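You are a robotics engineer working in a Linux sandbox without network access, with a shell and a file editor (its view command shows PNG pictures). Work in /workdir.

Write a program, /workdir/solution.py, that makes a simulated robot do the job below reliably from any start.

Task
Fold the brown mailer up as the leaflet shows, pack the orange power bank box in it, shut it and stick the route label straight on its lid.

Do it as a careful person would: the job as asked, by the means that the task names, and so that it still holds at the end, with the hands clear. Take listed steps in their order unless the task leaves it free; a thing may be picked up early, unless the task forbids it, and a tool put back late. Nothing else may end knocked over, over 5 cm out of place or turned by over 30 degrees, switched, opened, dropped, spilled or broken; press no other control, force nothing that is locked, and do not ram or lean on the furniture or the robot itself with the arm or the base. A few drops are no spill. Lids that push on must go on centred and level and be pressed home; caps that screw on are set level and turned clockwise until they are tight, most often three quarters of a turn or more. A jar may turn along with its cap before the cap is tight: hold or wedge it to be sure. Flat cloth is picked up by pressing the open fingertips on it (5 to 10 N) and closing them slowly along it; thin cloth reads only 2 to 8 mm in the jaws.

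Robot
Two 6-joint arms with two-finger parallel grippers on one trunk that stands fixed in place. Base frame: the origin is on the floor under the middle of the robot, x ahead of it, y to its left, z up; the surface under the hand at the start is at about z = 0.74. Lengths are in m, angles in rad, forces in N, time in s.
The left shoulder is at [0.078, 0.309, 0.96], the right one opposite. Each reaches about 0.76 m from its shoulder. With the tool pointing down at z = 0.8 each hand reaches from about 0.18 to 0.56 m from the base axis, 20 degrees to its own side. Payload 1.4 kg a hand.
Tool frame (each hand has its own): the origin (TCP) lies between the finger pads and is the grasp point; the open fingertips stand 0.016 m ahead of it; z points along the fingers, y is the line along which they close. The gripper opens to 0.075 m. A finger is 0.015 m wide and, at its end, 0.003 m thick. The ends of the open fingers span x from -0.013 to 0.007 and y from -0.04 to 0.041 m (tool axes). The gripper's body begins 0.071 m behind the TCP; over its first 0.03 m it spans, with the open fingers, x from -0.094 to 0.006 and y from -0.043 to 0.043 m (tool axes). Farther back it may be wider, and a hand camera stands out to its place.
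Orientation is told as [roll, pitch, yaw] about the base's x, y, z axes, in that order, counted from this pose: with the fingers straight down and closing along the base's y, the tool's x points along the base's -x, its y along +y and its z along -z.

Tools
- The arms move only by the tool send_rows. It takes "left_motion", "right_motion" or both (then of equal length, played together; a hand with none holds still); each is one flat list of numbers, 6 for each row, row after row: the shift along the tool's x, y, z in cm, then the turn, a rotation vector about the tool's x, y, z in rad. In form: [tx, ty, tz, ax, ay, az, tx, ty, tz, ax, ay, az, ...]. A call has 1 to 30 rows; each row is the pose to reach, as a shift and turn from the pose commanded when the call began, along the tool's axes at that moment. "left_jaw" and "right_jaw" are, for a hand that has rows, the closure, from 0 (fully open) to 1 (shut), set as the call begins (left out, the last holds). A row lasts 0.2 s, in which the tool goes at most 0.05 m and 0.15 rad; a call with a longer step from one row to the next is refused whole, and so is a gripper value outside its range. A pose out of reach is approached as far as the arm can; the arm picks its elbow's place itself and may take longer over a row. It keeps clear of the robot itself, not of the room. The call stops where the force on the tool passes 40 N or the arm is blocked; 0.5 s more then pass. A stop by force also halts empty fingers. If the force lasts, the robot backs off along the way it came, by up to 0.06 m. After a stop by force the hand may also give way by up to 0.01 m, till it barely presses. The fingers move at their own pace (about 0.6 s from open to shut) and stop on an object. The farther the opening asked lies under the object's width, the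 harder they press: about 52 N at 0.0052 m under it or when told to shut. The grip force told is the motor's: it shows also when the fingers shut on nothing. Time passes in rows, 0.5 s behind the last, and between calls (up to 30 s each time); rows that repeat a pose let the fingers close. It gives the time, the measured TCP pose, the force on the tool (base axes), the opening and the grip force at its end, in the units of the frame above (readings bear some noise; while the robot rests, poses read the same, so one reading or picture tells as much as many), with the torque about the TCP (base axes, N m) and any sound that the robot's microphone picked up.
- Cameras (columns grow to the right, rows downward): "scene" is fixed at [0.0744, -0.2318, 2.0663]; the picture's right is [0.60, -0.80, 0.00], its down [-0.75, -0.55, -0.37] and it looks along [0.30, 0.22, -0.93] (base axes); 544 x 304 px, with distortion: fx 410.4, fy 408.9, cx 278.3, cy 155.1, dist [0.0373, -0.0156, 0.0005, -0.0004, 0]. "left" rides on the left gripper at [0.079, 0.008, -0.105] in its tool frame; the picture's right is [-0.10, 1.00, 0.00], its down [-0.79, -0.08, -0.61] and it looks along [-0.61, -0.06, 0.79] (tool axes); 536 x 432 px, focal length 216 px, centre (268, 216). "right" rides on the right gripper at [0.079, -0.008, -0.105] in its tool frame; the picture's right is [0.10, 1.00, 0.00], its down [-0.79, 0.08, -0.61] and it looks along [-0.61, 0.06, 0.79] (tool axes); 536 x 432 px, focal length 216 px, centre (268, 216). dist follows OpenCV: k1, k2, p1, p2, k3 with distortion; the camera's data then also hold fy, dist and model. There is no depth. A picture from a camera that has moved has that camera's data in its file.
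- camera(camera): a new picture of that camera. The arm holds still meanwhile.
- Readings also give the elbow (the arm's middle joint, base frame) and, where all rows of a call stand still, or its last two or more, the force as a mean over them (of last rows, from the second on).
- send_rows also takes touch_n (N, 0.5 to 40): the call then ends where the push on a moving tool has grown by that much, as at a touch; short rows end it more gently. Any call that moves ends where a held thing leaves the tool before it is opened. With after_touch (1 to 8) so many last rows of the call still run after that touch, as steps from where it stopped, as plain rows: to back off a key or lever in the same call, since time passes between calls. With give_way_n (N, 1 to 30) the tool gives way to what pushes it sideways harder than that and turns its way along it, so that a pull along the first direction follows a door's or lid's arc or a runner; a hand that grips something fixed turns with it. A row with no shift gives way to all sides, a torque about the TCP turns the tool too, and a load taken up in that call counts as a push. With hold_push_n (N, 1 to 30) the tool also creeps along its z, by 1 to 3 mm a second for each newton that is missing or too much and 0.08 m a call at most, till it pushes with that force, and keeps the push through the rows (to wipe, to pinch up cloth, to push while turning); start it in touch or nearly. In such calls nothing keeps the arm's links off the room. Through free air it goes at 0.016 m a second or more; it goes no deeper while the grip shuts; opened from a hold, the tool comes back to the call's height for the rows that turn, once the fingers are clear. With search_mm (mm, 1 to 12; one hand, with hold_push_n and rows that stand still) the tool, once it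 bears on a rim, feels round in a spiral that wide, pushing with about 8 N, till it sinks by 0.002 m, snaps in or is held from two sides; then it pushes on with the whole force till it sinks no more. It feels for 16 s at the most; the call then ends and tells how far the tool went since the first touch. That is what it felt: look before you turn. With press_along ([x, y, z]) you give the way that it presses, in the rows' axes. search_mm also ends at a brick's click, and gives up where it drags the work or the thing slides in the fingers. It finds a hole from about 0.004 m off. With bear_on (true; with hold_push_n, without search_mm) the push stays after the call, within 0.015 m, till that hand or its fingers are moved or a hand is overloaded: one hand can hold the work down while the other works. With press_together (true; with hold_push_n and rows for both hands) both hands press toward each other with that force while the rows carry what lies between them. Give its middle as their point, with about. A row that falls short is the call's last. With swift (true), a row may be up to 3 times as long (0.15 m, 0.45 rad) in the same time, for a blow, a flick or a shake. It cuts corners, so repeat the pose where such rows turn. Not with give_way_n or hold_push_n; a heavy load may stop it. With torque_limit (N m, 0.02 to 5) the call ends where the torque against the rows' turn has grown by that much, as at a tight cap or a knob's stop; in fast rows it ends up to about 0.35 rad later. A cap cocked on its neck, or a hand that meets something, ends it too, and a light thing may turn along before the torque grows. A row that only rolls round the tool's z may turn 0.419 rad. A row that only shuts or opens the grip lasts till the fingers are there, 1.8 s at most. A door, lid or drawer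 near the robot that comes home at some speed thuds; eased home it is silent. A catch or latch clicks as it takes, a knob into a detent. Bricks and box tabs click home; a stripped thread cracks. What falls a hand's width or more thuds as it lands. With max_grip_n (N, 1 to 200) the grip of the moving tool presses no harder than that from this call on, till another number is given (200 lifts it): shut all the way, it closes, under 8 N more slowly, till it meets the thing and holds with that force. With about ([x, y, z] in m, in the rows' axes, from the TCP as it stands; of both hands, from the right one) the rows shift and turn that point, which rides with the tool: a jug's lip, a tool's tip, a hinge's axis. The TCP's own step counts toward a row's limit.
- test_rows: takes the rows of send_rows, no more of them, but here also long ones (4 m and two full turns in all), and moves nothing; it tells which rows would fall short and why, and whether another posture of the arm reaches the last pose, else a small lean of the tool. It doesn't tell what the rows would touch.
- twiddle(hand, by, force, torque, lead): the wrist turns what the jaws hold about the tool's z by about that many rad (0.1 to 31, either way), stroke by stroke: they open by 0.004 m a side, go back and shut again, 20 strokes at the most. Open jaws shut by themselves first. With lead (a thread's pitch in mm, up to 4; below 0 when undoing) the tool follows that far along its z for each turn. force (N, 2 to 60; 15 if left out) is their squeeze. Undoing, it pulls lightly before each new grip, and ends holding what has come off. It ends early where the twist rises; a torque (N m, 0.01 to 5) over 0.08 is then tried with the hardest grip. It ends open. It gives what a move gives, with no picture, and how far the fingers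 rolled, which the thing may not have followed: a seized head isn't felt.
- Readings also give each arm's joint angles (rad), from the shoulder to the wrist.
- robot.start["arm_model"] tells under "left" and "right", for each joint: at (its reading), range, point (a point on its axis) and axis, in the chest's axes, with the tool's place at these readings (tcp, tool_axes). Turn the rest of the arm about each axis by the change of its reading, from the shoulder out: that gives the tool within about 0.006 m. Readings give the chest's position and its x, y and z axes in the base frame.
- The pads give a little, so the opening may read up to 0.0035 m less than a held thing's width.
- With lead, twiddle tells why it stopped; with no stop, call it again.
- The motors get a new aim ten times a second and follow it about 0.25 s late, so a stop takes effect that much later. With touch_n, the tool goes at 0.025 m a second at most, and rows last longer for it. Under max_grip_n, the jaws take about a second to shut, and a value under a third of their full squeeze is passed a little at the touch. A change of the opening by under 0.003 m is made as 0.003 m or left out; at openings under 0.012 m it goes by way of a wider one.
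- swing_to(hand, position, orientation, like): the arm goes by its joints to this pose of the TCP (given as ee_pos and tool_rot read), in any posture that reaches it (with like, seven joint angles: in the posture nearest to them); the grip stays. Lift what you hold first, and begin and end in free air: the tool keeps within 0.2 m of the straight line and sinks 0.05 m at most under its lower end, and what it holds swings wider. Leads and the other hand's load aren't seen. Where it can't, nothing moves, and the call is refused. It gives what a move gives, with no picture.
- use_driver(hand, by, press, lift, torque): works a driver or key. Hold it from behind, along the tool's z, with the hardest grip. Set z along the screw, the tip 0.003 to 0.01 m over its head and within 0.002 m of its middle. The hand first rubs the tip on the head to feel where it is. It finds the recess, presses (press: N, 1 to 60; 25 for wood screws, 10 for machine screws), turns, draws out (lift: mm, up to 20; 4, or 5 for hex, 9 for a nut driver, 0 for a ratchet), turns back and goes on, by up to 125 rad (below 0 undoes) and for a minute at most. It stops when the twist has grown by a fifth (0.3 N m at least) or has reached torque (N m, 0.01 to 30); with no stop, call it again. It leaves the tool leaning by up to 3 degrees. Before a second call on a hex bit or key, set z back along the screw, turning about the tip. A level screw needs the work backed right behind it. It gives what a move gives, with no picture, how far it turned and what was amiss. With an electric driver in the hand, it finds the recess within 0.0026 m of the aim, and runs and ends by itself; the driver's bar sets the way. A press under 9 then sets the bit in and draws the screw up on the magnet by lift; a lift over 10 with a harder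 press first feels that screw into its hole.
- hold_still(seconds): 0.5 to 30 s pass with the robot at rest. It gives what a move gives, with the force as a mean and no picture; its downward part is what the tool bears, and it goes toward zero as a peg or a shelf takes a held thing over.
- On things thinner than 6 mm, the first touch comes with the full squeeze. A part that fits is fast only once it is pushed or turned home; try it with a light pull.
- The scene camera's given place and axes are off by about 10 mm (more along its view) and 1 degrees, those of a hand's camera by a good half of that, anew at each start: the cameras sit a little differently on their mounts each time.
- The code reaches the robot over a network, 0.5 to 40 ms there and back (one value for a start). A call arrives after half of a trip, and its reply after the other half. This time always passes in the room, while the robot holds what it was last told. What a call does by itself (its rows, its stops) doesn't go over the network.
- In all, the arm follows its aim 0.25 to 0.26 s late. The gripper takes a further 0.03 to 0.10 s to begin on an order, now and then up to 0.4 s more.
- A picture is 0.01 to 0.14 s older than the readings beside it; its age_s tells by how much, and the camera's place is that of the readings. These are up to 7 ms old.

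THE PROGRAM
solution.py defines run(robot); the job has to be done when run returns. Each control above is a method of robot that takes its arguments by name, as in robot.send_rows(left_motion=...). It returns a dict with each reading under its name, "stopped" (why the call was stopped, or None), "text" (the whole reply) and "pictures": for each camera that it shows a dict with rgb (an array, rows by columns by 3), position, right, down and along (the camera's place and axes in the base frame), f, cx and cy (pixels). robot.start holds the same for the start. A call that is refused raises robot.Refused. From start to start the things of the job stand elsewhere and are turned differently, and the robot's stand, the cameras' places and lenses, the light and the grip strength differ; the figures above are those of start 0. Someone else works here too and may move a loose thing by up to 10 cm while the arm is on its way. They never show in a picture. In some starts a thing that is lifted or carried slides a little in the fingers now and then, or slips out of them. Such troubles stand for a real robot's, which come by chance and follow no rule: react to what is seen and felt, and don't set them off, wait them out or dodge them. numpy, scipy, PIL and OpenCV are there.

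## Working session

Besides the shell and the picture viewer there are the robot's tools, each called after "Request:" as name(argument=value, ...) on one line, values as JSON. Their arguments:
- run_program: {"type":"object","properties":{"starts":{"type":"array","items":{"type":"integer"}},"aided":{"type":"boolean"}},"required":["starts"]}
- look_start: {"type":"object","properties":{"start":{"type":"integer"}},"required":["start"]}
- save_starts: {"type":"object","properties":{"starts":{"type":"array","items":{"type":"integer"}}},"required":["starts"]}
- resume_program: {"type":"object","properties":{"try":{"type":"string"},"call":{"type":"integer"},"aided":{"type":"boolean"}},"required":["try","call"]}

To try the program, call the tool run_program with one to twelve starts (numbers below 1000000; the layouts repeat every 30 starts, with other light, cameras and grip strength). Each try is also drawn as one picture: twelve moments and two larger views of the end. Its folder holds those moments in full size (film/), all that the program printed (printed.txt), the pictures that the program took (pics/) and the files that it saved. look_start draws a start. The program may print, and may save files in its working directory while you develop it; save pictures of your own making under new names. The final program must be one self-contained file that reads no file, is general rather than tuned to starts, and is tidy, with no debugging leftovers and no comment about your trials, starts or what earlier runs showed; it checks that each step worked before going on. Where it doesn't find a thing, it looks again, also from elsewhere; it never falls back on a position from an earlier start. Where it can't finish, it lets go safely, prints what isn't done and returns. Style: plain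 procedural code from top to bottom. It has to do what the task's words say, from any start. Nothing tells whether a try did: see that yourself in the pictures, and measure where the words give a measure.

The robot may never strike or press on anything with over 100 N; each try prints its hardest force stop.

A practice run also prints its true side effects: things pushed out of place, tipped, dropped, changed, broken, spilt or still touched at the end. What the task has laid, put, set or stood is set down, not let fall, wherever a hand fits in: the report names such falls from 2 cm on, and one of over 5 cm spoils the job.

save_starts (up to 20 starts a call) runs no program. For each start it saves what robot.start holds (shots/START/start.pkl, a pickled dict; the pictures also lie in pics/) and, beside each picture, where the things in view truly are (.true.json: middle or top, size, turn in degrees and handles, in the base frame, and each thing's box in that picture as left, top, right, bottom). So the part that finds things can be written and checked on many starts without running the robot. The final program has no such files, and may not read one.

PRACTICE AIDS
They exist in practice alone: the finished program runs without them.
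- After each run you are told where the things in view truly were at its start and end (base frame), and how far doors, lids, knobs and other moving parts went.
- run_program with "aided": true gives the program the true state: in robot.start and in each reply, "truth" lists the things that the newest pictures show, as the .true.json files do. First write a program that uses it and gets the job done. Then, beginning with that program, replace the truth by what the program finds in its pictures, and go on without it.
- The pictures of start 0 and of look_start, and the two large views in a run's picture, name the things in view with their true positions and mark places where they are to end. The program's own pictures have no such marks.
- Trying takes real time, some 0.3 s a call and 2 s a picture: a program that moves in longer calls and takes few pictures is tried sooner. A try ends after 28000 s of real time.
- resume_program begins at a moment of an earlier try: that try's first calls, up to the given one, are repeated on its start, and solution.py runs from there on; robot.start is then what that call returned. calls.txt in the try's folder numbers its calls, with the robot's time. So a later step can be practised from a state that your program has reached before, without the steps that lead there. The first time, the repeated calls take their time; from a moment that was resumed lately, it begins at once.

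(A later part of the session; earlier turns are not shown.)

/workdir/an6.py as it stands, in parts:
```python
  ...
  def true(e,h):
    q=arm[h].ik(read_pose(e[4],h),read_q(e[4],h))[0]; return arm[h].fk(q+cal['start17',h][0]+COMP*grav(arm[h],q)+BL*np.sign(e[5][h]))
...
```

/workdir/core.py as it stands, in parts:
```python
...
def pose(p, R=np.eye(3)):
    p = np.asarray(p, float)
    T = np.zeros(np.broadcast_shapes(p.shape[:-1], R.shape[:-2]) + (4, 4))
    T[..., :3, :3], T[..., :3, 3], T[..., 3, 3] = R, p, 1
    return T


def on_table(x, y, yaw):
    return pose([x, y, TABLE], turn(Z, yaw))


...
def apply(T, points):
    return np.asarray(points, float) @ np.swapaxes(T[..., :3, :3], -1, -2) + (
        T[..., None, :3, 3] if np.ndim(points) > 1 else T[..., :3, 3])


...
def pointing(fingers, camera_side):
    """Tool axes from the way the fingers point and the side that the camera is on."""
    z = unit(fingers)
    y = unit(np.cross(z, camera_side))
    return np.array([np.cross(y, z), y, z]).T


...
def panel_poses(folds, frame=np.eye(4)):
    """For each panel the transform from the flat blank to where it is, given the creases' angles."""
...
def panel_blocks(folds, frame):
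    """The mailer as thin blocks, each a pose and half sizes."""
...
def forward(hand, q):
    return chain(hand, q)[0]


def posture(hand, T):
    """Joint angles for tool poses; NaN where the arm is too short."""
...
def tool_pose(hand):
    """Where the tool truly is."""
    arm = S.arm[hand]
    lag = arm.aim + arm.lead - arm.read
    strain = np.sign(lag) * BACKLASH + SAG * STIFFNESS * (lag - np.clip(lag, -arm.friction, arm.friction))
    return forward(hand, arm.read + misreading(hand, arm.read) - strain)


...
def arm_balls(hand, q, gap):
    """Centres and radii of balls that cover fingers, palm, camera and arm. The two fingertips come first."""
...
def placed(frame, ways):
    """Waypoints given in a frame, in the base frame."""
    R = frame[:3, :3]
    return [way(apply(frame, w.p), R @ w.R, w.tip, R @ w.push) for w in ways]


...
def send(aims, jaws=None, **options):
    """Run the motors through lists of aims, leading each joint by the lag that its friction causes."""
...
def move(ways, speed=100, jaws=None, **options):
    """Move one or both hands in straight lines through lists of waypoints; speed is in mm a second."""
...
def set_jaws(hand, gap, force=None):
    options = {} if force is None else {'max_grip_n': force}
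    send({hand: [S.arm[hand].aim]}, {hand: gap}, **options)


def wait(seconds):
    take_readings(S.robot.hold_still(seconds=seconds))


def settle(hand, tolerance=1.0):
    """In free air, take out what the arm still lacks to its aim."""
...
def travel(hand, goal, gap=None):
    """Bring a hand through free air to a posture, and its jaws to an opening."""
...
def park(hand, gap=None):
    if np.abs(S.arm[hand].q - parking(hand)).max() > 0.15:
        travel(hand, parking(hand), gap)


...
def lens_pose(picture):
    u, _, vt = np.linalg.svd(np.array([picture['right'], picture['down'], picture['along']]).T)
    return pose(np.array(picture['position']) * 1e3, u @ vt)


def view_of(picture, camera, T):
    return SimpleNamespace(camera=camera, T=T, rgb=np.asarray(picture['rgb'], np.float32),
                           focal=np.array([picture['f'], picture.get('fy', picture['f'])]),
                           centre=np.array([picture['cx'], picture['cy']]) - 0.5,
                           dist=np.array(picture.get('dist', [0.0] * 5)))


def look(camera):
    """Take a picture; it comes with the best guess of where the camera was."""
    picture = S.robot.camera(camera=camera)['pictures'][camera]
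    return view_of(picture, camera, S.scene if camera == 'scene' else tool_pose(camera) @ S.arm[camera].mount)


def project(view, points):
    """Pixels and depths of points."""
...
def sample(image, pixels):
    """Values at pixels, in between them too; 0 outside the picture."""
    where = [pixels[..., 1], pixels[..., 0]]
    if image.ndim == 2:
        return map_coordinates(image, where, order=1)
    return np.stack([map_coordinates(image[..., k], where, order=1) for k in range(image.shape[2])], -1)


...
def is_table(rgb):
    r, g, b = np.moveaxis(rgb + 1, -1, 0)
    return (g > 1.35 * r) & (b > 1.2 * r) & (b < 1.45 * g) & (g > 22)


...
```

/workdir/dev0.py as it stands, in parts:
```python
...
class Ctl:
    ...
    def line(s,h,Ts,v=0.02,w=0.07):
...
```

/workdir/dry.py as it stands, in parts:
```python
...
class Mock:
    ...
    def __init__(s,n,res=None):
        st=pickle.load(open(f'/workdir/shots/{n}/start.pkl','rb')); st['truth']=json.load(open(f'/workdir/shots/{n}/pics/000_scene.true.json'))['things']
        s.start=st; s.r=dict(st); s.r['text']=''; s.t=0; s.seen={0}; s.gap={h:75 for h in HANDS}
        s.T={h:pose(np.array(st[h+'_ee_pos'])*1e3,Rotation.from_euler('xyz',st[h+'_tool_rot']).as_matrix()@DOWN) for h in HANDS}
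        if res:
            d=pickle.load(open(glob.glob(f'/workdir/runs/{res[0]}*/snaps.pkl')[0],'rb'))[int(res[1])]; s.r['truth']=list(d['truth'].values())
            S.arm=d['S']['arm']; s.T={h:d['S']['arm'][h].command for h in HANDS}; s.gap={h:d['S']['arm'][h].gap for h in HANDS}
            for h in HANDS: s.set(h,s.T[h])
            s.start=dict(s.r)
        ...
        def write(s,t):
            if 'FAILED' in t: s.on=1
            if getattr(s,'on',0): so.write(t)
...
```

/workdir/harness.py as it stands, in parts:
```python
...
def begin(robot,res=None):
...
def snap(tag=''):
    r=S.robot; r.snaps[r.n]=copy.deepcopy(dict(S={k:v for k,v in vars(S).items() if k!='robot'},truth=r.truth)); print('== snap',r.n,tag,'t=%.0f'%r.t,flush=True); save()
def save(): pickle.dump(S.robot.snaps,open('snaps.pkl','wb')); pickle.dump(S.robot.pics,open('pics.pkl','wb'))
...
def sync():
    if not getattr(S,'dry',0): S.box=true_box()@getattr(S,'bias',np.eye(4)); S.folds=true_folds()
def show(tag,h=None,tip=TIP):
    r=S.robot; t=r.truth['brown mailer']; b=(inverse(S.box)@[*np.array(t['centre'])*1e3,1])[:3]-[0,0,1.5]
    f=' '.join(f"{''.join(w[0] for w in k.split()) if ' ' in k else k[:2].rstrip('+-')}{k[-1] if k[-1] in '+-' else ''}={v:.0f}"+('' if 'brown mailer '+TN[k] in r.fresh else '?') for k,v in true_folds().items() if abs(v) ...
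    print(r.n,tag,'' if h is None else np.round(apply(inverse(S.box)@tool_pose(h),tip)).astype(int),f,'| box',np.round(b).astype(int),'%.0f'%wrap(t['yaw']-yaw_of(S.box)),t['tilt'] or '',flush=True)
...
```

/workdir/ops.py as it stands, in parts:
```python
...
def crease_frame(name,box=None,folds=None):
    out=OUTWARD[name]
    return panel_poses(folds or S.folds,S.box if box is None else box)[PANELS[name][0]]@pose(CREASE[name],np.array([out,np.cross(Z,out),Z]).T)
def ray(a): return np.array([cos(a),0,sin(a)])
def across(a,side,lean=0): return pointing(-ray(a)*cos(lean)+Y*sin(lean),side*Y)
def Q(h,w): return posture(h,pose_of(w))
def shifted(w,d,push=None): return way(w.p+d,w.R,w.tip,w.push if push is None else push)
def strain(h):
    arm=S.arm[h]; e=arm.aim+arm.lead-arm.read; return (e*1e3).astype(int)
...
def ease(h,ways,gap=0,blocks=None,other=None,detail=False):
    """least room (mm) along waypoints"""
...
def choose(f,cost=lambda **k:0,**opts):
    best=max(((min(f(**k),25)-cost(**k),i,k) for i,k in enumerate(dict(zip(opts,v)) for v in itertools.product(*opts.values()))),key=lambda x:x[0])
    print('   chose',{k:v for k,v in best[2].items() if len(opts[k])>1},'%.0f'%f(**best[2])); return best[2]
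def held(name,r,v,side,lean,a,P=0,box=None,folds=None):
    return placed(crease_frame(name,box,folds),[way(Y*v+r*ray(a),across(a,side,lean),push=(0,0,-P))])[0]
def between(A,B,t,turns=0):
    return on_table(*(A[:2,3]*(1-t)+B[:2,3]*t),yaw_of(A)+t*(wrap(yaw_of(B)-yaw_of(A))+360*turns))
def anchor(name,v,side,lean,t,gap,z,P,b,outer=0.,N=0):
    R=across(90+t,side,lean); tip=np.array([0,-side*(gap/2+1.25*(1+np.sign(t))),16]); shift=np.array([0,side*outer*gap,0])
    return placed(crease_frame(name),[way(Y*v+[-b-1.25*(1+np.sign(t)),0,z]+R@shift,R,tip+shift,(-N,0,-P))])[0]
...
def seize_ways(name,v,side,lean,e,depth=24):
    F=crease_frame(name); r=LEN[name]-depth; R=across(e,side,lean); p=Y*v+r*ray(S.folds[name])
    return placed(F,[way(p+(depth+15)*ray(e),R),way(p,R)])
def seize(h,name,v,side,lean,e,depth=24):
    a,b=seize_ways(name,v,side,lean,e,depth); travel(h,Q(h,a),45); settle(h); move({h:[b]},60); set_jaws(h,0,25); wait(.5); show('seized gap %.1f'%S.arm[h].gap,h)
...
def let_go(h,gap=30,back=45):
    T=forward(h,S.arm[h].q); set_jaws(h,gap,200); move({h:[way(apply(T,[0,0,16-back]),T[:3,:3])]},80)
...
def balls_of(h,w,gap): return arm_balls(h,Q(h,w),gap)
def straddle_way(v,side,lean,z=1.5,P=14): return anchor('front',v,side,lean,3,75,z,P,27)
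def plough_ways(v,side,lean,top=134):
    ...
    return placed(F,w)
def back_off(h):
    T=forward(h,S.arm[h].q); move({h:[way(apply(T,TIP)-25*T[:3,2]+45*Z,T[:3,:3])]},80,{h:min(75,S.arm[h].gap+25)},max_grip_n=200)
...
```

Request:
resume_program(try="054_start22", call=119, aided=true)

```text
start 22: the program ran to its end; ended at 295 s after 34 calls; force stops 0; side effects: post box lid is still touched; picture: runs/056_start22/film.png
truly, at the start (base frame, m): brown mailer middle [0.358, -0.009, 0.741], turned -56.0 degrees; orange power bank box middle [0.404, 0.321, 0.755], turned 10.0 degrees; brown mailer inside top [0.361, -0.006, 0.743], turned -56.0 degrees; route label middle [0.483, -0.341, 0.815], turned -88.0 degrees; brown mailer left wall top middle [0.274, 0.117, 0.741], turned to -0.0 degrees (shut 90.0, open 0.0); brown mailer left outer wall middle [0.293, 0.09, 0.741], turned to -0.0 degrees (shut 90.0, open 0.0); brown mailer left back ear middle [0.365, 0.125, 0.741], turned to 0.0 degrees (shut 90.0, open 0.0); brown mailer left inner wall middle [0.257, 0.144, 0.741], turned to -0.0 degrees (shut 90.0, open 0.0); brown mailer left front ear middle [0.232, 0.037, 0.741], turned to -0.0 degrees (shut 90.0, open 0.0); brown mailer left lid wing middle [0.437, 0.162, 0.741], turned to 0.0 degrees (shut 90.0, open 0.0); brown mailer back wall middle [0.426, 0.036, 0.741], turned to -0.0 degrees (shut 90.0, open 0.0); brown mailer front wall middle [0.291, -0.053, 0.741], turned to 0.0 degrees (shut 90.0, open 0.0); brown mailer lid middle [0.492, 0.08, 0.741], turned to -0.0 degrees (shut 90.0, open 0.0); brown mailer tuck flap middle [0.555, 0.122, 0.741], turned to -0.0 degrees (shut 90.0, open 0.0); brown mailer right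 back ear middle [0.484, -0.054, 0.741], turned to 0.0 degrees (shut 90.0, open 0.0); brown mailer right outer wall middle [0.423, -0.107, 0.741], turned to -0.0 degrees (shut 90.0, open 0.0)
truly, at the end (base frame, m): brown mailer middle [0.403, 0.048, 0.741], turned -3.0 degrees; orange power bank box middle [0.369, 0.584, 0.755], turned 16.0 degrees; brown mailer inside top [0.403, 0.052, 0.743], turned -3.0 degrees; route label middle [0.483, -0.341, 0.815], turned -88.0 degrees; brown mailer lid middle [0.41, 0.16, 0.791], turned to 87.2 degrees (shut 90.0, open 0.0); brown mailer tuck flap middle [0.41, 0.176, 0.864], turned to -27.3 degrees (shut 90.0, open 0.0); brown mailer left lid wing middle [0.311, 0.167, 0.792], turned to -1.3 degrees (shut 90.0, open 0.0); brown mailer front wall middle [0.4, -0.007, 0.771], turned to 83.9 degrees (shut 90.0, open 0.0); brown mailer left front ear middle [0.293, -0.001, 0.769], turned to -1.2 degrees (shut 90.0, open 0.0); brown mailer back wall middle [0.408, 0.129, 0.742], turned to 0.0 degrees (shut 90.0, open 0.0); brown mailer left back ear middle [0.3, 0.133, 0.742], turned to 0.5 degrees (shut 90.0, open 0.0); brown mailer left outer wall middle [0.285, 0.054, 0.742], turned to 0.4 degrees (shut 90.0, open 0.0); brown mailer right lid wing middle [0.508, 0.155, 0.792], turned to -1.3 degrees (shut 90.0, open 0.0); brown mailer right front ear middle [0.507, -0.013, 0.769], turned to -1.3 degrees (shut 90.0, open 0.0); brown mailer left inner wall middle [0.221, 0.058, 0.742], turned to -0.0 degrees (shut 90.0, open 0.0); brown mailer right back ear middle [0.515, 0.121, 0.742], turned to 0.3 degrees (shut 90.0, open 0.0)
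truly, parts that move: brown mailer left wall top turns from 90 (shut) to 0 (open) degrees: -0 at the start, -0 to -0 on the way, 0 at the end; brown mailer left outer wall turns from 90 (shut) to 0 (open) degrees: -0 at the start, -0 to 1 on the way, 0.4 at the end; brown mailer left back ear turns from 90 (shut) to 0 (open) degrees: 0 at the start, 0 to 0.5 on the way, 0.5 at the end; brown mailer left inner wall turns from 90 (shut) to 0 (open) degrees: -0 at the start, -0 to -0 on the way, -0 at the end; brown mailer left front ear turns from 90 (shut) to 0 (open) degrees: -0 at the start, -1.3 to -0 on the way, -1.2 at the end; brown mailer left lid wing turns from 90 (shut) to 0 (open) degrees: 0 at the start, -11.4 to 0 on the way, -1.3 at the end; brown mailer back wall turns from 90 (shut) to 0 (open) degrees: -0 at the start, -0 to 8.9 on the way, 0 at the end; brown mailer front wall turns from 90 (shut) to 0 (open) degrees: 0 at the start, 0 to 89.7 on the way, 83.9 at the end
129 seized gap 2.9 [-39 -57  35] fr=84 | box [ 1 -2  0] 0 
130 up 20 [14, 10, 6, 2, 16, 0] [-40 -58  51] fr=82 | box [ 0 -3 14] -1 3
131 up 50 [38, 26, 16, 4, 42, 0] [-41 -59  81] fr=76 | box [-1 -5 38] -1 9
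132 up 80 [62, 44, 24, 6, 66, 0] [-41 -58 110] fr=71 | box [ 0 -5 62] -1 14
133 down  fr=84 | box [-1 -3  0] -1 1
134 tilted 57 [0, 0, 0, 2, 0, 0] [-42 -75  30] fr=58 | box [-2 -5  0] 0 
135 tilted 45 [6, 14, 22, 30, 6, 0] [-43 -78  26] fr=51 | box [-2 -2  6] 0 6
136 under [-46 228   6] fr=53 | box [-2 -1  6] 0 7
138 released  fr=84 | box [-1 -3  6] -1 6
140 hold [-37 -60  10] fr=84 ba=6 li=5 | box [-1 -3  0] -1 
== snap 140  t=269
141 p4 [-45 187  16] fr=84 ba=9 li=17 tu=8 | box [-1 -4  0] -1 
142 p5 [-36 136  55] fr=84 li=55 tu=-10 | box [  0 -14   0] -3 
143 p7 [-38  82  43] fr=84 ba=7 li=108 tu=-20 | box [  0 -14   0] -3 
144 p9 [-41  57  50] fr=84 ba=8 li=129 tu=-20 | box [  0 -14   0] -3 
145 p11 [-43  49  45] fr=84 ba=8 li=136 tu=-40 | box [  0 -14   0] -3 
146 p12 [-43  43  44] fr=84 ba=9 li=138 tu=-50 wi+=-5 | box [  0 -17   0] -2 
[ 77  13 -15 -80  17  38]
147 held  fr=84 ba=7 li=140 tu=-50 wi+=-11 | box [  0 -17   0] -2 
149 back [-40  57  47] fr=84 li=131 tu=-27 | box [  0 -17   0] -2 
152 off  fr=84 li=87 tu=-27 | box [  0 -17   0] -2 
== snap 152  t=295
```

```bash
cd /workdir
python - <<'E'
s=open('ops.py').read()
a=s.index('def straddle_way'); b=s.index('def back_off')
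s=s[:a]+'''def straddle_way(v,side,lean,z=1.5,P=12,t=3): return anchor('front',v,side,lean,t,75,z,P,25)
def plough_ways(v,side,lean,top=134):
    F=crease_frame('back',folds={**S.folds,'back':0}); V=Y*v
    w=[way(V+[x,0,z],across(10,side,lean)) for x,z in ((245,60),(230,38),(31,38))]
    w+=[way(V+48*ray(a)+4.5*ray(a-90),across(10+(a-60)*.42,side,lean),push=ray(a+90)*(a/40+max(0,a-110)/15)) for a in np.linspace(70,top,6)]
    return placed(F,w)
'''+s[b:]
open('ops.py','w').write(s)
E
cat > solution.py <<'E'
import sys; sys.path.insert(0,'/workdir')
from ops import *
@guarded
def run(robot):
    begin(robot,('054_start22',119)); h='left'; o='right'
    kh=dict(v=-40,side=-1,lean=15)
    kp=choose(lambda **k:ease(h,plough_ways(**k),0),lambda lean,**k:.1*abs(lean),v=[40],side=[1,-1],lean=[-20,-10,0,10,20]); P=plough_ways(**kp)
    print(ease(h,P,0,detail=True),ease(o,[straddle_way(**kh)],75,panel_blocks(S.folds,S.box),balls_of(h,P[-1],0),True),ease(o,[held('front',36,**kh,a=27)],0,detail=True))
    travel(h,Q(h,P[0]),0); move({h:P[1:2]}); settle(h)
    seize(o,'front',**kh,e=84); move({o:[held('front',36,**kh,a=a,P=1) for a in (65,46,27)]},40); show('tilted',o)
    move({h:P[2:3]},80); show('under',h)
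    move({o:[held('front',36,**kh,a=a,P=1) for a in (45,62)]},40); set_jaws(o,75,200); show('released')
    move({o:[straddle_way(**kh,z=22,P=0,t=-10),straddle_way(**kh,z=-3,P=0),straddle_way(**kh)]},30); show('hold',o); snap()
    for a,b in ((3,5),(5,7),(7,8),(8,9)): move({h:P[a:b]},60); show('p%d'%b,h)
    print(strain(h)); wait(9); show('held'); look('scene')
    move({h:[P[7],P[6],P[5],shifted(P[4],0,np.zeros(3))]},60); show('back',h)
    move({h:[shifted(P[4],-P[4].R[:,2]*50,np.zeros(3))]}); move({o:[straddle_way(**kh,P=0),straddle_way(**kh,z=85,P=0)]}); wait(2); show('off'); sync(); snap(); look('scene')
E
V=1 python dry.py 22 054 119 2>&1 | grep -v box
```

```text
REPLAY DIFFERS [34.3  0.   0. ]
   chose {'side': 1, 'lean': 0} -101
-100.5481343350214 [ 49.  37.  39. 189.  29.  17.] [80. 54. 28. 85.]
FAILED [('run', 9), ('travel', 483)] the left hand cannot reach its goal
dry end t=0
```

```bash
cd /workdir; cat > tmp/q.py <<'E'
import sys; sys.path.insert(0,'/workdir')
from ops import *
def load(run,n):
    d=pickle.load(open(glob.glob(f'/workdir/runs/{run}*/snaps.pkl')[0],'rb'))[n]; vars(S).update(d['S']); return d
E
cat > tmp/r.py <<'E'
from q import *
load('054',119); S.bank=None
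for cx,cy,yaw in ((400,60,0),(400,0,0),(470,60,0),(400,60,20),(470,60,20),(470,0,20)):
    S.box=on_table(cx,cy,yaw)
    print(cx,cy,yaw,[(side,lean,round(ease('left',plough_ways(40,side,lean),0))) for side in (1,-1) for lean in (-40,-30,-20,-10,0) if ease('left',plough_ways(40,side,lean),0)>0],
      [ (lean,round(ease('right',[straddle_way(-40,-1,lean),held('front',36,-40,-1,lean,27)],75))) for lean in (0,15,30)])
E
cd tmp; python r.py
```

```text
400 60 0 [] [(0, -5), (15, -5), (30, -7)]
400 0 0 [] [(0, -5), (15, -5), (30, -7)]
470 60 0 [(1, -30, 4)] [(0, -5), (15, -5), (30, -7)]
400 60 20 [] [(0, -5), (15, -5), (30, -7)]
470 60 20 [] [(0, -101), (15, -5), (30, -7)]
470 0 20 [] [(0, -101), (15, -6), (30, -17)]
```

```bash
cd /workdir/tmp; cat > r.py <<'E'
from q import *
load('054',119); S.bank=None
for cx,cy,yaw in ((400,60,0),(470,0,0)):
  S.box=on_table(cx,cy,yaw)
  for side,lean in ((1,-30),(-1,-30),(1,-15)):
    P=plough_ways(40,side,lean)
    print(side,lean,[ease('left',[w],0,detail=True) for w in P[1:4]+P[-1:]])
    print(np.round([Q('left',w) for w in P[1:3]],1).tolist())
E
python r.py
```

```text
1 -30 [array([ 30.,  42., -17., 226.]), np.float64(-100.2441706665091), np.float64(-100.09050416751379), array([ 28.,  30.,  56., 226.])]
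[[-0.7, 1.2, 1.7, 1.2, 0.3, -1.0], [-0.1, 1.1, 2.6, -1.8, 0.4, 1.2]]
-1 -30 [array([  2.,  14., -30., 249.]), np.float64(-100.8443226919867), np.float64(-100.72827539457565), np.float64(-100.12248173872506)]
[[-0.8, 1.1, 2.1, 1.1, 0.3, 2.0], [0.1, 1.5, 2.8, -2.4, 0.6, -1.9]]
1 -15 [np.float64(-100.10122091192856), array([ 24.,  61.,  21., 187.]), array([ 34.,  60.,  33., 185.]), array([ 66.,  56.,  58., 183.])]
[[-0.7, 1.3, 1.4, 1.6, 0.4, -1.2], [-0.1, 0.9, 2.4, -0.9, 0.2, 0.7]]
1 -30 [array([ 14., 110.,  19., 156.]), np.float64(-100.06926477218398), array([  9.,  97.,  31., 156.]), array([ 83.,  98.,  56., 156.])]
[[-0.5, 1.0, 2.0, -0.1, 0.2, 0.2], [0.1, 1.1, 2.3, -1.6, 0.7, 1.3]]
-1 -30 [np.float64(-100.84139285286943), np.float64(-100.44054466584099), np.float64(-100.30029599960967), np.float64(-100.097396818245)]
[[-0.5, 0.9, 2.4, -0.5, 0.2, -2.9], [0.3, 1.2, 2.5, -2.0, 0.9, -1.8]]
1 -15 [array([ 24., 134., -10., 125.]), array([ 46., 131.,  16., 130.]), array([ 55., 131.,  33., 130.]), array([ 74., 124.,  58., 118.])]
[[-0.4, 1.3, 1.3, 1.4, 0.3, -0.8], [0.1, 1.1, 2.1, -1.1, 0.4, 1.1]]
```

```bash
cd /workdir; cat > tmp/r.py <<'E'
from q import *
import json
rows=[]
for n in range(30):
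    st=pickle.load(open(f'/workdir/shots/{n}/start.pkl','rb')); p=st['pictures']['scene']; v=view_of(p,'scene',lens_pose(p))
    T={t['name']:t for t in json.load(open(f'/workdir/shots/{n}/pics/000_scene.true.json'))['things']}
    g=np.stack(np.meshgrid(np.arange(-700,900,4),np.arange(50,1100,4),[740]),-1)[:,:,0][...,[1,0,2]]
    im=sample(v.rgb,project(v,g)[0]).astype(np.uint8)[::-1,::-1]; tb=is_table(im.astype(float))[::-1]
    e=50+4*np.argmax(tb.sum(1)>25); rows.append((e,n,im))
    L=T.get('route label'); m=T['brown mailer']; b=T.get('orange power bank box')
    print(n,e,'label',L and (round(L['centre'][0]*1e3-e),round(L['centre'][1]*1e3),round(L['yaw'])),'m',round(m['centre'][0]*1e3-e),round(m['centre'][1]*1e3),round(m['yaw']),'b',b and (round(b['centre'][0]*1e3-e),round(b['centre'][1]*1e3)))
rows.sort(key=lambda r:r[0]); pick=rows[:3]+rows[14:15]+rows[-2:]
ims=[np.ascontiguousarray(r[2]) for r in pick]
for i,r in zip(ims,pick):
    cv2.putText(i,str(r[1]),(5,15),0,.5,(255,0,0))
    for x in (400,600): cv2.line(i,(0,(1098-x)//4),(400,(1098-x)//4),(255,255,0))
    cv2.line(i,(224,0),(224,300),(255,255,0))
from PIL import Image
Image.fromarray(np.vstack([np.hstack(ims[:3]),np.hstack(ims[3:])])).save('/workdir/tmp/a.png')
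E
cd tmp; python r.py
```

```text
0 282 label (231, -342, -119) m 127 -14 -97 b (350, 143)
1 266 label (270, -284, -67) m 186 21 172 b (68, 255)
2 250 label (296, -262, -60) m 204 114 174 b (85, 403)
3 210 label (235, -258, -114) m 171 80 -75 b (343, 372)
4 242 label (179, -354, -77) m 252 -8 40 b (259, 357)
5 178 label (197, -413, -69) m 86 -49 -88 b (127, 244)
6 190 label (315, -451, -62) m 263 -21 -33 b (209, 316)
7 262 label (236, -277, -53) m 212 16 -40 b (75, 327)
8 202 label (180, -210, -62) m 142 185 -52 b (115, 461)
9 250 label (222, -212, -76) m 140 214 -70 b (158, 486)
10 294 label (331, -289, -60) m 188 30 -65 b (199, 362)
11 262 label (245, -169, -126) m 178 137 -39 b (360, 478)
12 318 label (110, -401, -54) m 129 -13 81 b (187, 279)
13 294 label (116, -364, -126) m 199 -25 -123 b (129, 179)
14 194 label (210, -242, -64) m 199 93 45 b (207, 419)
15 342 label (336, -298, -93) m 191 51 101 b (118, 420)
16 250 label (102, -405, -101) m 227 -60 -95 b (186, 331)
17 354 label (356, -286, -124) m 71 -52 -90 b (191, 309)
18 266 label (263, -360, -112) m 243 -80 78 b (232, 252)
19 210 label (309, -117, -99) m 199 230 -27 b (158, 548)
20 222 label (291, -206, -59) m 215 270 131 b (326, 511)
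21 170 label (319, -269, -70) m 122 179 -149 b (245, 449)
22 222 label (261, -341, -88) m 136 -9 -56 b (182, 321)
23 186 label (225, -183, -125) m 188 120 -128 b (279, 417)
24 186 label (292, -367, -55) m 196 36 -111 b (88, 235)
25 294 label (210, -318, -55) m 189 208 -135 b (92, 421)
26 150 label (282, -438, -62) m 274 -50 28 b (415, 209)
27 246 label (118, -382, -121) m 180 0 72 b (216, 384)
28 330 label (132, -218, -110) m 131 129 -120 b (194, 470)
29 194 label (210, -318, -113) m 272 -51 -11 b (133, 240)
```

View /workdir/tmp/a.png

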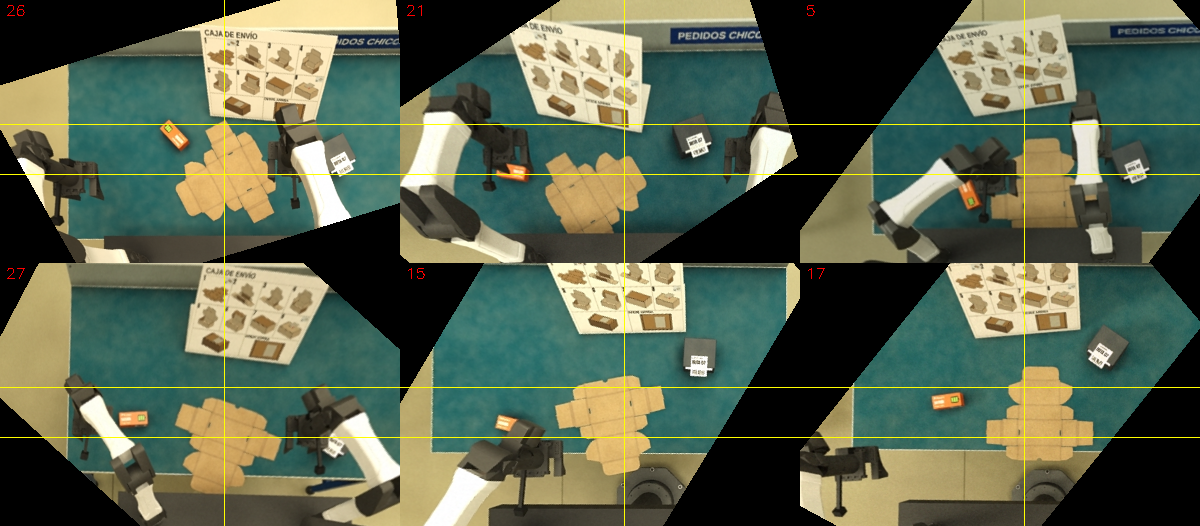

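```bash
cd /workdir; python - <<'E'
s=open('ops.py').read()
a=s.index('def straddle_way'); b=s.index('def back_off')
s=s[:a]+'''def search(room,tries=300,**options):
    """An option is a list of values or a tuple (low, best, high)."""
    random=np.random.default_rng(0); spans={n:o for n,o in options.items() if isinstance(o,tuple)}
    def score(k): return min(room(**k),25)-sum(8*abs(k[n]-o[1])/(o[2]-o[0]) for n,o in spans.items())
    best=(-1e9,None)
    for i in range(tries):
        k={n:o[random.integers(len(o))] if n not in spans else o[1] if i<8 else random.uniform(o[0],o[2]) for n,o in options.items()}
        if i>tries/2 or (i>tries/4 and i%2): k={**best[1],**{n:float(np.clip(best[1][n]+random.normal(0,(o[2]-o[0])/8)*(random.random()<.5),o[0],o[2])) for n,o in spans.items()}}
        best=max(best,(score(k),k),key=lambda b:b[0])
        if best[0]>24: break
    print('   chose',{n:round(v) if n in spans else v for n,v in best[1].items() if len(options[n])>1},'%.0f'%room(**best[1])); return best[1]
def straddle_way(v,side,lean,z=1.5,P=12,t=3): return anchor('front',v,side,lean,t,75,z,P,25)
def plough_ways(v,side,lean0,lean1,top=134):
    F=crease_frame('back',folds={**S.folds,'back':0}); V=Y*v
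    w=[way(V+[x,0,z],across(e,side,l)) for x,z,e,l in ((200,60,22,lean0),(130,42,15,(lean0+lean1)/2),(31,38,10,lean1))]
    w+=[way(V+48*ray(a)+4.5*ray(a-90),across(10+(a-60)*.42,side,lean1),push=ray(a+90)*(a/40+max(0,a-110)/15)) for a in np.linspace(70,top,6)]
    return placed(F,w)
'''+s[b:]
open('ops.py','w').write(s)
E
cat > tmp/r.py <<'E'
from q import *
load('054',119); S.bank=None;S.leaflet=None
def room(x,y,yaw,v,side,lean0,lean1,hs,hl):
    S.box=on_table(x,y,yaw); P=plough_ways(v,side,lean0,lean1); r=ease('left',P,0)
    return r if r<-90 else min(r,ease('right',[straddle_way(-v,hs,hl,P=8)],60,None,balls_of('left',P[-1],0)),ease('right',[held('front',36,-v,hs,hl,a) for a in (27,84)]))
for x in (350,402,470):
    t=time.time(); k=search(room,600,x=[x],y=(-50,50,200),yaw=(-40,0,40),v=(-60,0,60),side=[1,-1],lean0=(-40,0,20),lean1=(-30,0,30),hs=[1,-1],hl=(-15,0,20)); print(time.time()-t)
k=search(room,600,x=[402],y=[50],yaw=[0],v=(-60,0,60),side=[1,-1],lean0=(-40,0,20),lean1=(-30,0,30),hs=[1,-1],hl=(-15,0,20))
E
cd tmp; python r.py
```

```text
   chose {'y': 26, 'yaw': 6, 'v': 7, 'side': 1, 'lean0': -2, 'lean1': -3, 'hs': -1, 'hl': 0} 21
2.1283884048461914
   chose {'y': 52, 'yaw': 9, 'v': 14, 'side': 1, 'lean0': 1, 'lean1': -4, 'hs': -1, 'hl': 0} 21
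2.0203230381011963
   chose {'y': 52, 'yaw': 4, 'v': 42, 'side': 1, 'lean0': -3, 'lean1': -7, 'hs': -1, 'hl': 7} 21
2.0776915550231934
   chose {'v': 0, 'side': 1, 'lean0': -6, 'lean1': -10, 'hs': -1, 'hl': 0} 21
```

```bash
cd /workdir; sed -i 's/in ((200,60,22,lean0),/in ((235,70,32,lean0),(195,55,22,lean0),/' ops.py
cat > solution.py <<'E'
import sys; sys.path.insert(0,'/workdir')
from ops import *
@guarded
def run(robot):
    begin(robot,('054_start22',119)); h='left'; o='right'
    kh=dict(v=0,side=-1,lean=0); P=plough_ways(0,1,-6,-10)
    print(ease(h,P,0,detail=True),ease(o,[straddle_way(**kh)],75,panel_blocks(S.folds,S.box),balls_of(h,P[-1],0),True),ease(o,[held('front',36,**kh,a=27)],0,detail=True))
    kh['v']=-28; P=plough_ways(28,1,-6,-10)
    travel(h,Q(h,P[0]),0)
    seize(o,'front',**kh,e=84); move({o:[held('front',36,**kh,a=a,P=1) for a in (65,46,27)]},40); show('tilted',o)
    move({h:P[1:4]},80); show('under',h)
    move({o:[held('front',36,**kh,a=a,P=1) for a in (45,62)]},40); set_jaws(o,75,200); show('released')
    move({o:[straddle_way(**kh,z=22,P=0,t=-10),straddle_way(**kh,z=-3,P=0),straddle_way(**kh)]},30); show('hold',o); snap()
    for a,b in ((4,6),(6,8),(8,9),(9,10)): move({h:P[a:b]},60); show('p%d'%b,h)
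    print(strain(h)); wait(9); show('held'); look('scene')
    move({h:[P[8],P[7],P[6],shifted(P[5],0,np.zeros(3))]},60); show('back',h)
    move({h:[shifted(P[5],-P[5].R[:,2]*50,np.zeros(3))]}); move({o:[straddle_way(**kh,P=0),straddle_way(**kh,z=85,P=0)]}); wait(2); show('off'); sync(); snap(); look('scene')
E
V=1 python dry.py 22 054 119 2>&1 | grep -v box
```

```text
REPLAY DIFFERS [34.3  0.   0. ]
[ 10. 110.  16.  62.] [ 15. 116.  40.  94.  29.  16.] [ 64. 121.  28.  54.]
== snap 129  t=25
[  7 -28 -22  29  23  20]
== snap 139  t=46
dry end t=46
```

Request:
resume_program(try="054_start22", call=119, aided=true)

```text
start 22: the program ran to its end; ended at 284 s after 24 calls; force stops 0; side effects: none; picture: runs/057_start22/film.png
truly, at the start (base frame, m): brown mailer middle [0.358, -0.009, 0.741], turned -56.0 degrees; orange power bank box middle [0.404, 0.321, 0.755], turned 10.0 degrees; brown mailer inside top [0.361, -0.006, 0.743], turned -56.0 degrees; route label middle [0.483, -0.341, 0.815], turned -88.0 degrees; brown mailer left wall top middle [0.274, 0.117, 0.741], turned to -0.0 degrees (shut 90.0, open 0.0); brown mailer left outer wall middle [0.293, 0.09, 0.741], turned to -0.0 degrees (shut 90.0, open 0.0); brown mailer left back ear middle [0.365, 0.125, 0.741], turned to 0.0 degrees (shut 90.0, open 0.0); brown mailer left inner wall middle [0.257, 0.144, 0.741], turned to -0.0 degrees (shut 90.0, open 0.0); brown mailer left front ear middle [0.232, 0.037, 0.741], turned to -0.0 degrees (shut 90.0, open 0.0); brown mailer left lid wing middle [0.437, 0.162, 0.741], turned to 0.0 degrees (shut 90.0, open 0.0); brown mailer back wall middle [0.426, 0.036, 0.741], turned to -0.0 degrees (shut 90.0, open 0.0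); brown mailer front wall middle [0.291, -0.053, 0.741], turned to 0.0 degrees (shut 90.0, open 0.0); brown mailer lid middle [0.492, 0.08, 0.741], turned to -0.0 degrees (shut 90.0, open 0.0); brown mailer tuck flap middle [0.555, 0.122, 0.741], turned to -0.0 degrees (shut 90.0, open 0.0); brown mailer right back ear middle [0.484, -0.054, 0.741], turned to 0.0 degrees (shut 90.0, open 0.0); brown mailer right outer wall middle [0.423, -0.107, 0.741], turned to -0.0 degrees (shut 90.0, open 0.0)
truly, at the end (base frame, m): brown mailer middle [0.4, 0.046, 0.741], turned 0.0 degrees; orange power bank box middle [0.369, 0.584, 0.755], turned 16.0 degrees; brown mailer inside top [0.401, 0.05, 0.743], turned 0.0 degrees; route label middle [0.483, -0.341, 0.815], turned -88.0 degrees; brown mailer lid middle [0.401, 0.173, 0.82], turned to 0.4 degrees (shut 90.0, open 0.0); brown mailer left lid wing middle [0.303, 0.174, 0.82], turned to 0.6 degrees (shut 90.0, open 0.0); brown mailer tuck flap middle [0.402, 0.226, 0.874], turned to -0.7 degrees (shut 90.0, open 0.0); brown mailer front wall middle [0.4, -0.008, 0.771], turned to 83.8 degrees (shut 90.0, open 0.0); brown mailer back wall middle [0.401, 0.118, 0.763], turned to 45.9 degrees (shut 90.0, open 0.0); brown mailer left front ear middle [0.293, -0.008, 0.769], turned to -1.3 degrees (shut 90.0, open 0.0); brown mailer left back ear middle [0.294, 0.118, 0.762], turned to 0.5 degrees (shut 90.0, open 0.0); brown mailer right lid wing middle [0.5, 0.173, 0.82], turned to 0.0 degrees (shut 90.0, open 0.0); brown mailer left outer wall middle [0.282, 0.047, 0.742], turned to 0.8 degrees (shut 90.0, open 0.0); brown mailer right front ear middle [0.508, -0.009, 0.769], turned to -1.3 degrees (shut 90.0, open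 0.0); brown mailer right back ear middle [0.508, 0.117, 0.762], turned to 0.1 degrees (shut 90.0, open 0.0); brown mailer right outer wall middle [0.518, 0.045, 0.742], turned to 0.8 degrees (shut 90.0, open 0.0)
truly, parts that move: brown mailer left wall top turns from 90 (shut) to 0 (open) degrees: -0 at the start, -0 to -0 on the way, 0 at the end; brown mailer left outer wall turns from 90 (shut) to 0 (open) degrees: -0 at the start, -0 to 1.9 on the way, 0.8 at the end; brown mailer left back ear turns from 90 (shut) to 0 (open) degrees: 0 at the start, 0 to 0.5 on the way, 0.5 at the end; brown mailer left inner wall turns from 90 (shut) to 0 (open) degrees: -0 at the start, -0 to -0 on the way, -0 at the end; brown mailer left front ear turns from 90 (shut) to 0 (open) degrees: -0 at the start, -1.3 to -0 on the way, -1.3 at the end; brown mailer left lid wing turns from 90 (shut) to 0 (open) degrees: 0 at the start, 0 to 0.6 on the way, 0.6 at the end; brown mailer back wall turns from 90 (shut) to 0 (open) degrees: -0 at the start, -0.6 to 87.6 on the way, 45.9 at the end; brown mailer front wall turns from 90 (shut) to 0 (open) degrees: 0 at the start, 0 to 86.4 on the way, 83.8 at the end
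[ 10. 110.  16.  62.] [ 15. 116.  40.  94.  29.  16.] [ 64. 121.  28.  54.]
127 seized gap 2.5 [-30 -54  33] fr=84 | box [1 1 0] -1 
128 tilted [-30 -85  17] fr=50 | box [-1 -9 20] 0 23
129 under [-28  92  42] fr=50 ou-=2 | box [ -1 -12  20] 0 23
131 released  fr=84 | box [ -3 -23  20] 1 23
132 hold [-25 -53   6] fr=84 ba=36 | box [ -2 -19   0] 1 
== snap 132  t=262
133 p6 [-28  68  48] fr=84 ba=54 | box [ -2 -19   0] 1 
134 p8 [-32  46  40] fr=84 ba=73 | box [ -2 -19   0] 1 
135 p9 [-33  39  35] fr=84 ba=82 | box [ -2 -19   0] 1 
136 p10 [-32  35  25] fr=84 ba=88 | box [ -2 -19   0] 1 
[ 35 -22 -29   7 -20  39]
137 held  fr=84 ba=88 | box [ -2 -19   0] 1 
139 back [-30  63  42] fr=84 ba=57 | box [ -2 -19   0] 1 
142 off  fr=84 ba=46 | box [ -3 -19   0] 1 
== snap 142  t=284
```

```bash
cd /workdir
python - <<'E'
s=open('ops.py').read()
a=s.index('def straddle_way'); b=s.index('def plough_ways')
s=s[:a]+'''def insist(h,most=12):
    arm=S.arm[h]; T=tool_pose(h); lacking=arm.q-posture(h,T); d=np.linalg.norm(apply(forward(h,arm.q),TIP)-apply(T,TIP)); print('   insist %.1f'%d)
    if d>1.5: send({h:[arm.aim+lacking*min(1,most/d)]})
def straddle_way(v,side,lean,a=91,r=2,P=10):
    return placed(crease_frame('front'),[way(Y*v+r*ray(a)+2*ray(a-90),across(a,side,lean),[0,side*13,16],(0,0,-P))])[0]
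def fold_back(kh,kp,h='left',o='right'):
    P=plough_ways(kh['v']*-1,**kp); travel(h,Q(h,P[0]),0)
    seize(o,'front',**kh,e=84); move({o:[held('front',36,**kh,a=a,P=1) for a in (65,46,27)]},40); show('tilted',o)
    move({h:P[1:4]},80)
    move({o:[held('front',36,**kh,a=a,P=1) for a in (45,62)]},40); show('back62')
    move({o:[straddle_way(**kh,a=62,r=34,P=0)]},jaws={o:26},max_grip_n=200); show('released')
    move({o:[straddle_way(**kh,a=64,r=8,P=0),straddle_way(**kh,a=78,r=3,P=2),straddle_way(**kh)]},40); show('hold',o)
    move({h:P[4:]},60); show('over',h); insist(h); show('over',h); wait(9); show('held')
    move({h:[P[8],P[7],P[6],shifted(P[5],0,np.zeros(3))]},60)
    move({h:[shifted(P[5],-P[5].R[:,2]*40+40*Z,np.zeros(3))]}); move({o:[straddle_way(**kh,a=85,P=0),straddle_way(**kh,a=85,r=85,P=0)]}); show('off')
def carry_ways(v,side,lean,goal,turns=0):
    a=S.folds['front']; return [held('front',36,v,side,lean,a,box=pose(4*Z)@between(S.box,goal,t,turns)) for t in np.linspace(0,1,7)]+[held('front',36,v,side,lean,a,1,box=goal)]
def turn_box(goal,hands=HANDS):
    k=search(lambda h,**k:ease(h,seize_ways('front',**k,e=S.folds['front'])+carry_ways(**k,goal=goal),30,panel_blocks(S.folds,S.box)[2:5][:0]),h=list(hands),v=[-28,28],side=[1,-1],lean=(-35,0,35)); h=k.pop('h'); park(OTHER[h])
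    seize(h,'front',**k,e=S.folds['front']); move({h:carry_ways(**k,goal=goal)},80); S.box=goal; show('carried',h); let_go(h); show('off'); sync()
SIGN={'+':1,'-':-1}
def holder(m,lean=30,v=50): s=SIGN[m]; return dict(v=-s*v,side=-s,lean=s*lean)
def hold(o,m):
    k=holder(m); seize(o,'front',**k,e=S.folds['front']); move({o:[held('front',36,**k,a=86,P=5)]},40); S.folds['front']=86
def ear_ways(wall,m,top=142,e=55):
    s=SIGN[m]; name=wall+' ear'+m; T=panel_poses(S.folds,S.box)[wall]@pose(CREASE[name]); up=OUTWARD[wall]; out=s*X
    R=S.box[:3,:3]@pointing(-out*cos(e)-Z*sin(e),Z); d=lambda a:T[:3,:3]@(out*cos(a)+Z*sin(a)); o=apply(T,-5*up)
    w=[way(o+r*d(0)+b*d(-90)+z*Z,R) for r,b,z in ((75,18,40),(34,15,0))]
    return w+[way(o+33*d(a)+6*d(a-90),R,push=d(a+90)*a/70) for a in np.linspace(15,top,7)]
def fold_ear(h,wall,m):
    P=ear_ways(wall,m); travel(h,Q(h,P[0]),0); move({h:P[1:]},70); show('over',h); insist(h,8); show('over',h); wait(8)
    e=shifted(P[6],0,np.zeros(3)); move({h:[P[7],e,shifted(e,S.box[:3,0]*SIGN[m]*45+20*Z)]},70); show('off'); sync()
def roll_ways(m,lean=35):
    s=SIGN[m]; F=crease_frame('outer'+m); side=-s; l=s*lean; W=lambda p,e,share,gap=0,push=(0,0,0):way(p,across(e,side,l*share),[0,side*(gap/2+1.3)*(gap>0),16],push)
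    def under(a,b):
        p=59*ray(a)+6.8*ray(a+b/2)+33*ray(a+b); return p+4*ray(a+b-90)
    L=lambda a,r:r*ray(a)+3*ray(a-90)
    return [placed(F,w) for w in ([W([150,0,35],40,0),W([140,0,4],40,0)],[W([102,0,2],40,0)],
        [W(under(a,b),36,t,0,ray(a+b+90)*a/60) for a,b,t in ((15,5,0),(30,15,.1),(45,25,.3),(58,38,.5))],
        [W(L(a,r),e,t,40,p) for a,r,e,t,p in ((62,52,35,.6,(-1,0,0)),(80,48,48,.8,(-2,0,0)),(89,47,65,1,(-2,0,-1)),(90,42,90,1,(-1,0,-3)))],
        [W(L(90,30),90,1,28,(-1,0,-3))],[W(L(90,20),90,1,16,(0,0,-2))],[W(L(90,18),90,1,9,(0,0,-1))])]
def roll(h,o,m):
    P=roll_ways(m); k=holder(m); travel(h,Q(h,P[0][0]),0); move({h:P[0][1:]},60); settle(h)
    move({o:[held('front',36,**k,a=66,box=pose(32*Z)@S.box)]},50); show('lifted')
    move({h:P[1]},60); move({o:[held('front',36,**k,a=86,box=pose(4*Z)@S.box),held('front',36,**k,a=86,P=6)]},50); show('down',h)
    move({h:P[2]},60); show('up',h)
    move({h:P[3][:1]},60,{h:40},max_grip_n=200); show('open',h); move({h:P[3][1:3]},50); show('r1',h); move({h:P[3][3:]},50); show('r2',h); snap()
    move({h:P[4]},30,{h:28}); show('r3',h); move({h:P[5]},30,{h:16}); show('r4 %.1f %.0fN'%(S.arm[h].gap,S.arm[h].squeeze),h)
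    move({h:P[6]},30); set_jaws(h,0,35); wait(2); show('r5 %.1f %.0fN'%(S.arm[h].gap,S.arm[h].squeeze),h)
    let_go(h,26,60); show('off'); sync()
'''+s[b:]
open('ops.py','w').write(s)
E
cat > solution.py <<'E'
import sys; sys.path.insert(0,'/workdir')
from ops import *
@guarded
def run(robot):
    begin(robot,('054_start22',119)); h='left'; o='right'
    fold_back(dict(v=-28,side=-1,lean=0),dict(side=1,lean0=-6,lean1=-10)); sync(); snap()
    if getattr(S,'dry',0): S.folds['back']=80
    turn_box(on_table(400,60,-90)); snap(); look('scene')
    hold(o,'-')
    for w in ('front','back'): print(ease(h,ear_ways(w,'-'),0,panel_blocks(S.folds,S.box),arm_balls(o,S.arm[o].q,3),True)); fold_ear(h,w,'-')
    snap(); look(h); look(o)
    for P in roll_ways('-'): print(ease(h,P,20,None,arm_balls(o,S.arm[o].q,3),True),end=' ')
    roll(h,o,'-'); snap(); look(h); look(o)
E
V=1 python dry.py 22 054 119 2>&1 | grep -v "box \["
```

```text
REPLAY DIFFERS [34.3  0.   0. ]
   insist 10.6
== snap 135  t=42
   chose {'h': 'left', 'v': -28, 'side': -1, 'lean': 8} 38
== snap 144  t=67
!! [9, 104, 55]right trunk 85 hands -17
!! [9, 104]right trunk 83 hands -25
[ 45.  95.  33. 145.   9.  50.]
!! [10, 111]left trunk 88 hands -17
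   insist 13.1
[ 46. 150.  31.  53.  -0.  74.]
   insist 11.7
== snap 161  t=115
== snap 172  t=133
== snap 179  t=141
dry end t=141
```

```bash
cd /workdir; sed -i "s/    hold(o,'-')/    travel(h,Q(h,ear_ways('front','-')[0]),0); hold(o,'-')/; s/True),end=' ')/True))/" solution.py; V=1 python dry.py 22 054 119 2>&1 | grep -v "box \["
```

```text
REPLAY DIFFERS [34.3  0.   0. ]
   insist 10.6
== snap 135  t=42
   chose {'h': 'left', 'v': -28, 'side': -1, 'lean': 8} 38
== snap 144  t=67
[ 45.  95.  33. 145.   9.  50.]
   insist 13.1
[ 46. 150.  31.  53.  -0.  74.]
   insist 11.7
== snap 162  t=117
[ 48. 131.  17.  89. 239.]
[ 54. 131.  15.  86. 209.]
[ 53. 102.  35.  87. 113.]
[ 53.  67.  70. 159.  10.]
[ 78.  67.  63. 195.  17.]
[ 75.  69.  53. 195.  25.]
[ 73.  73.  51. 195.  29.]
== snap 173  t=135
== snap 180  t=143
dry end t=143
```

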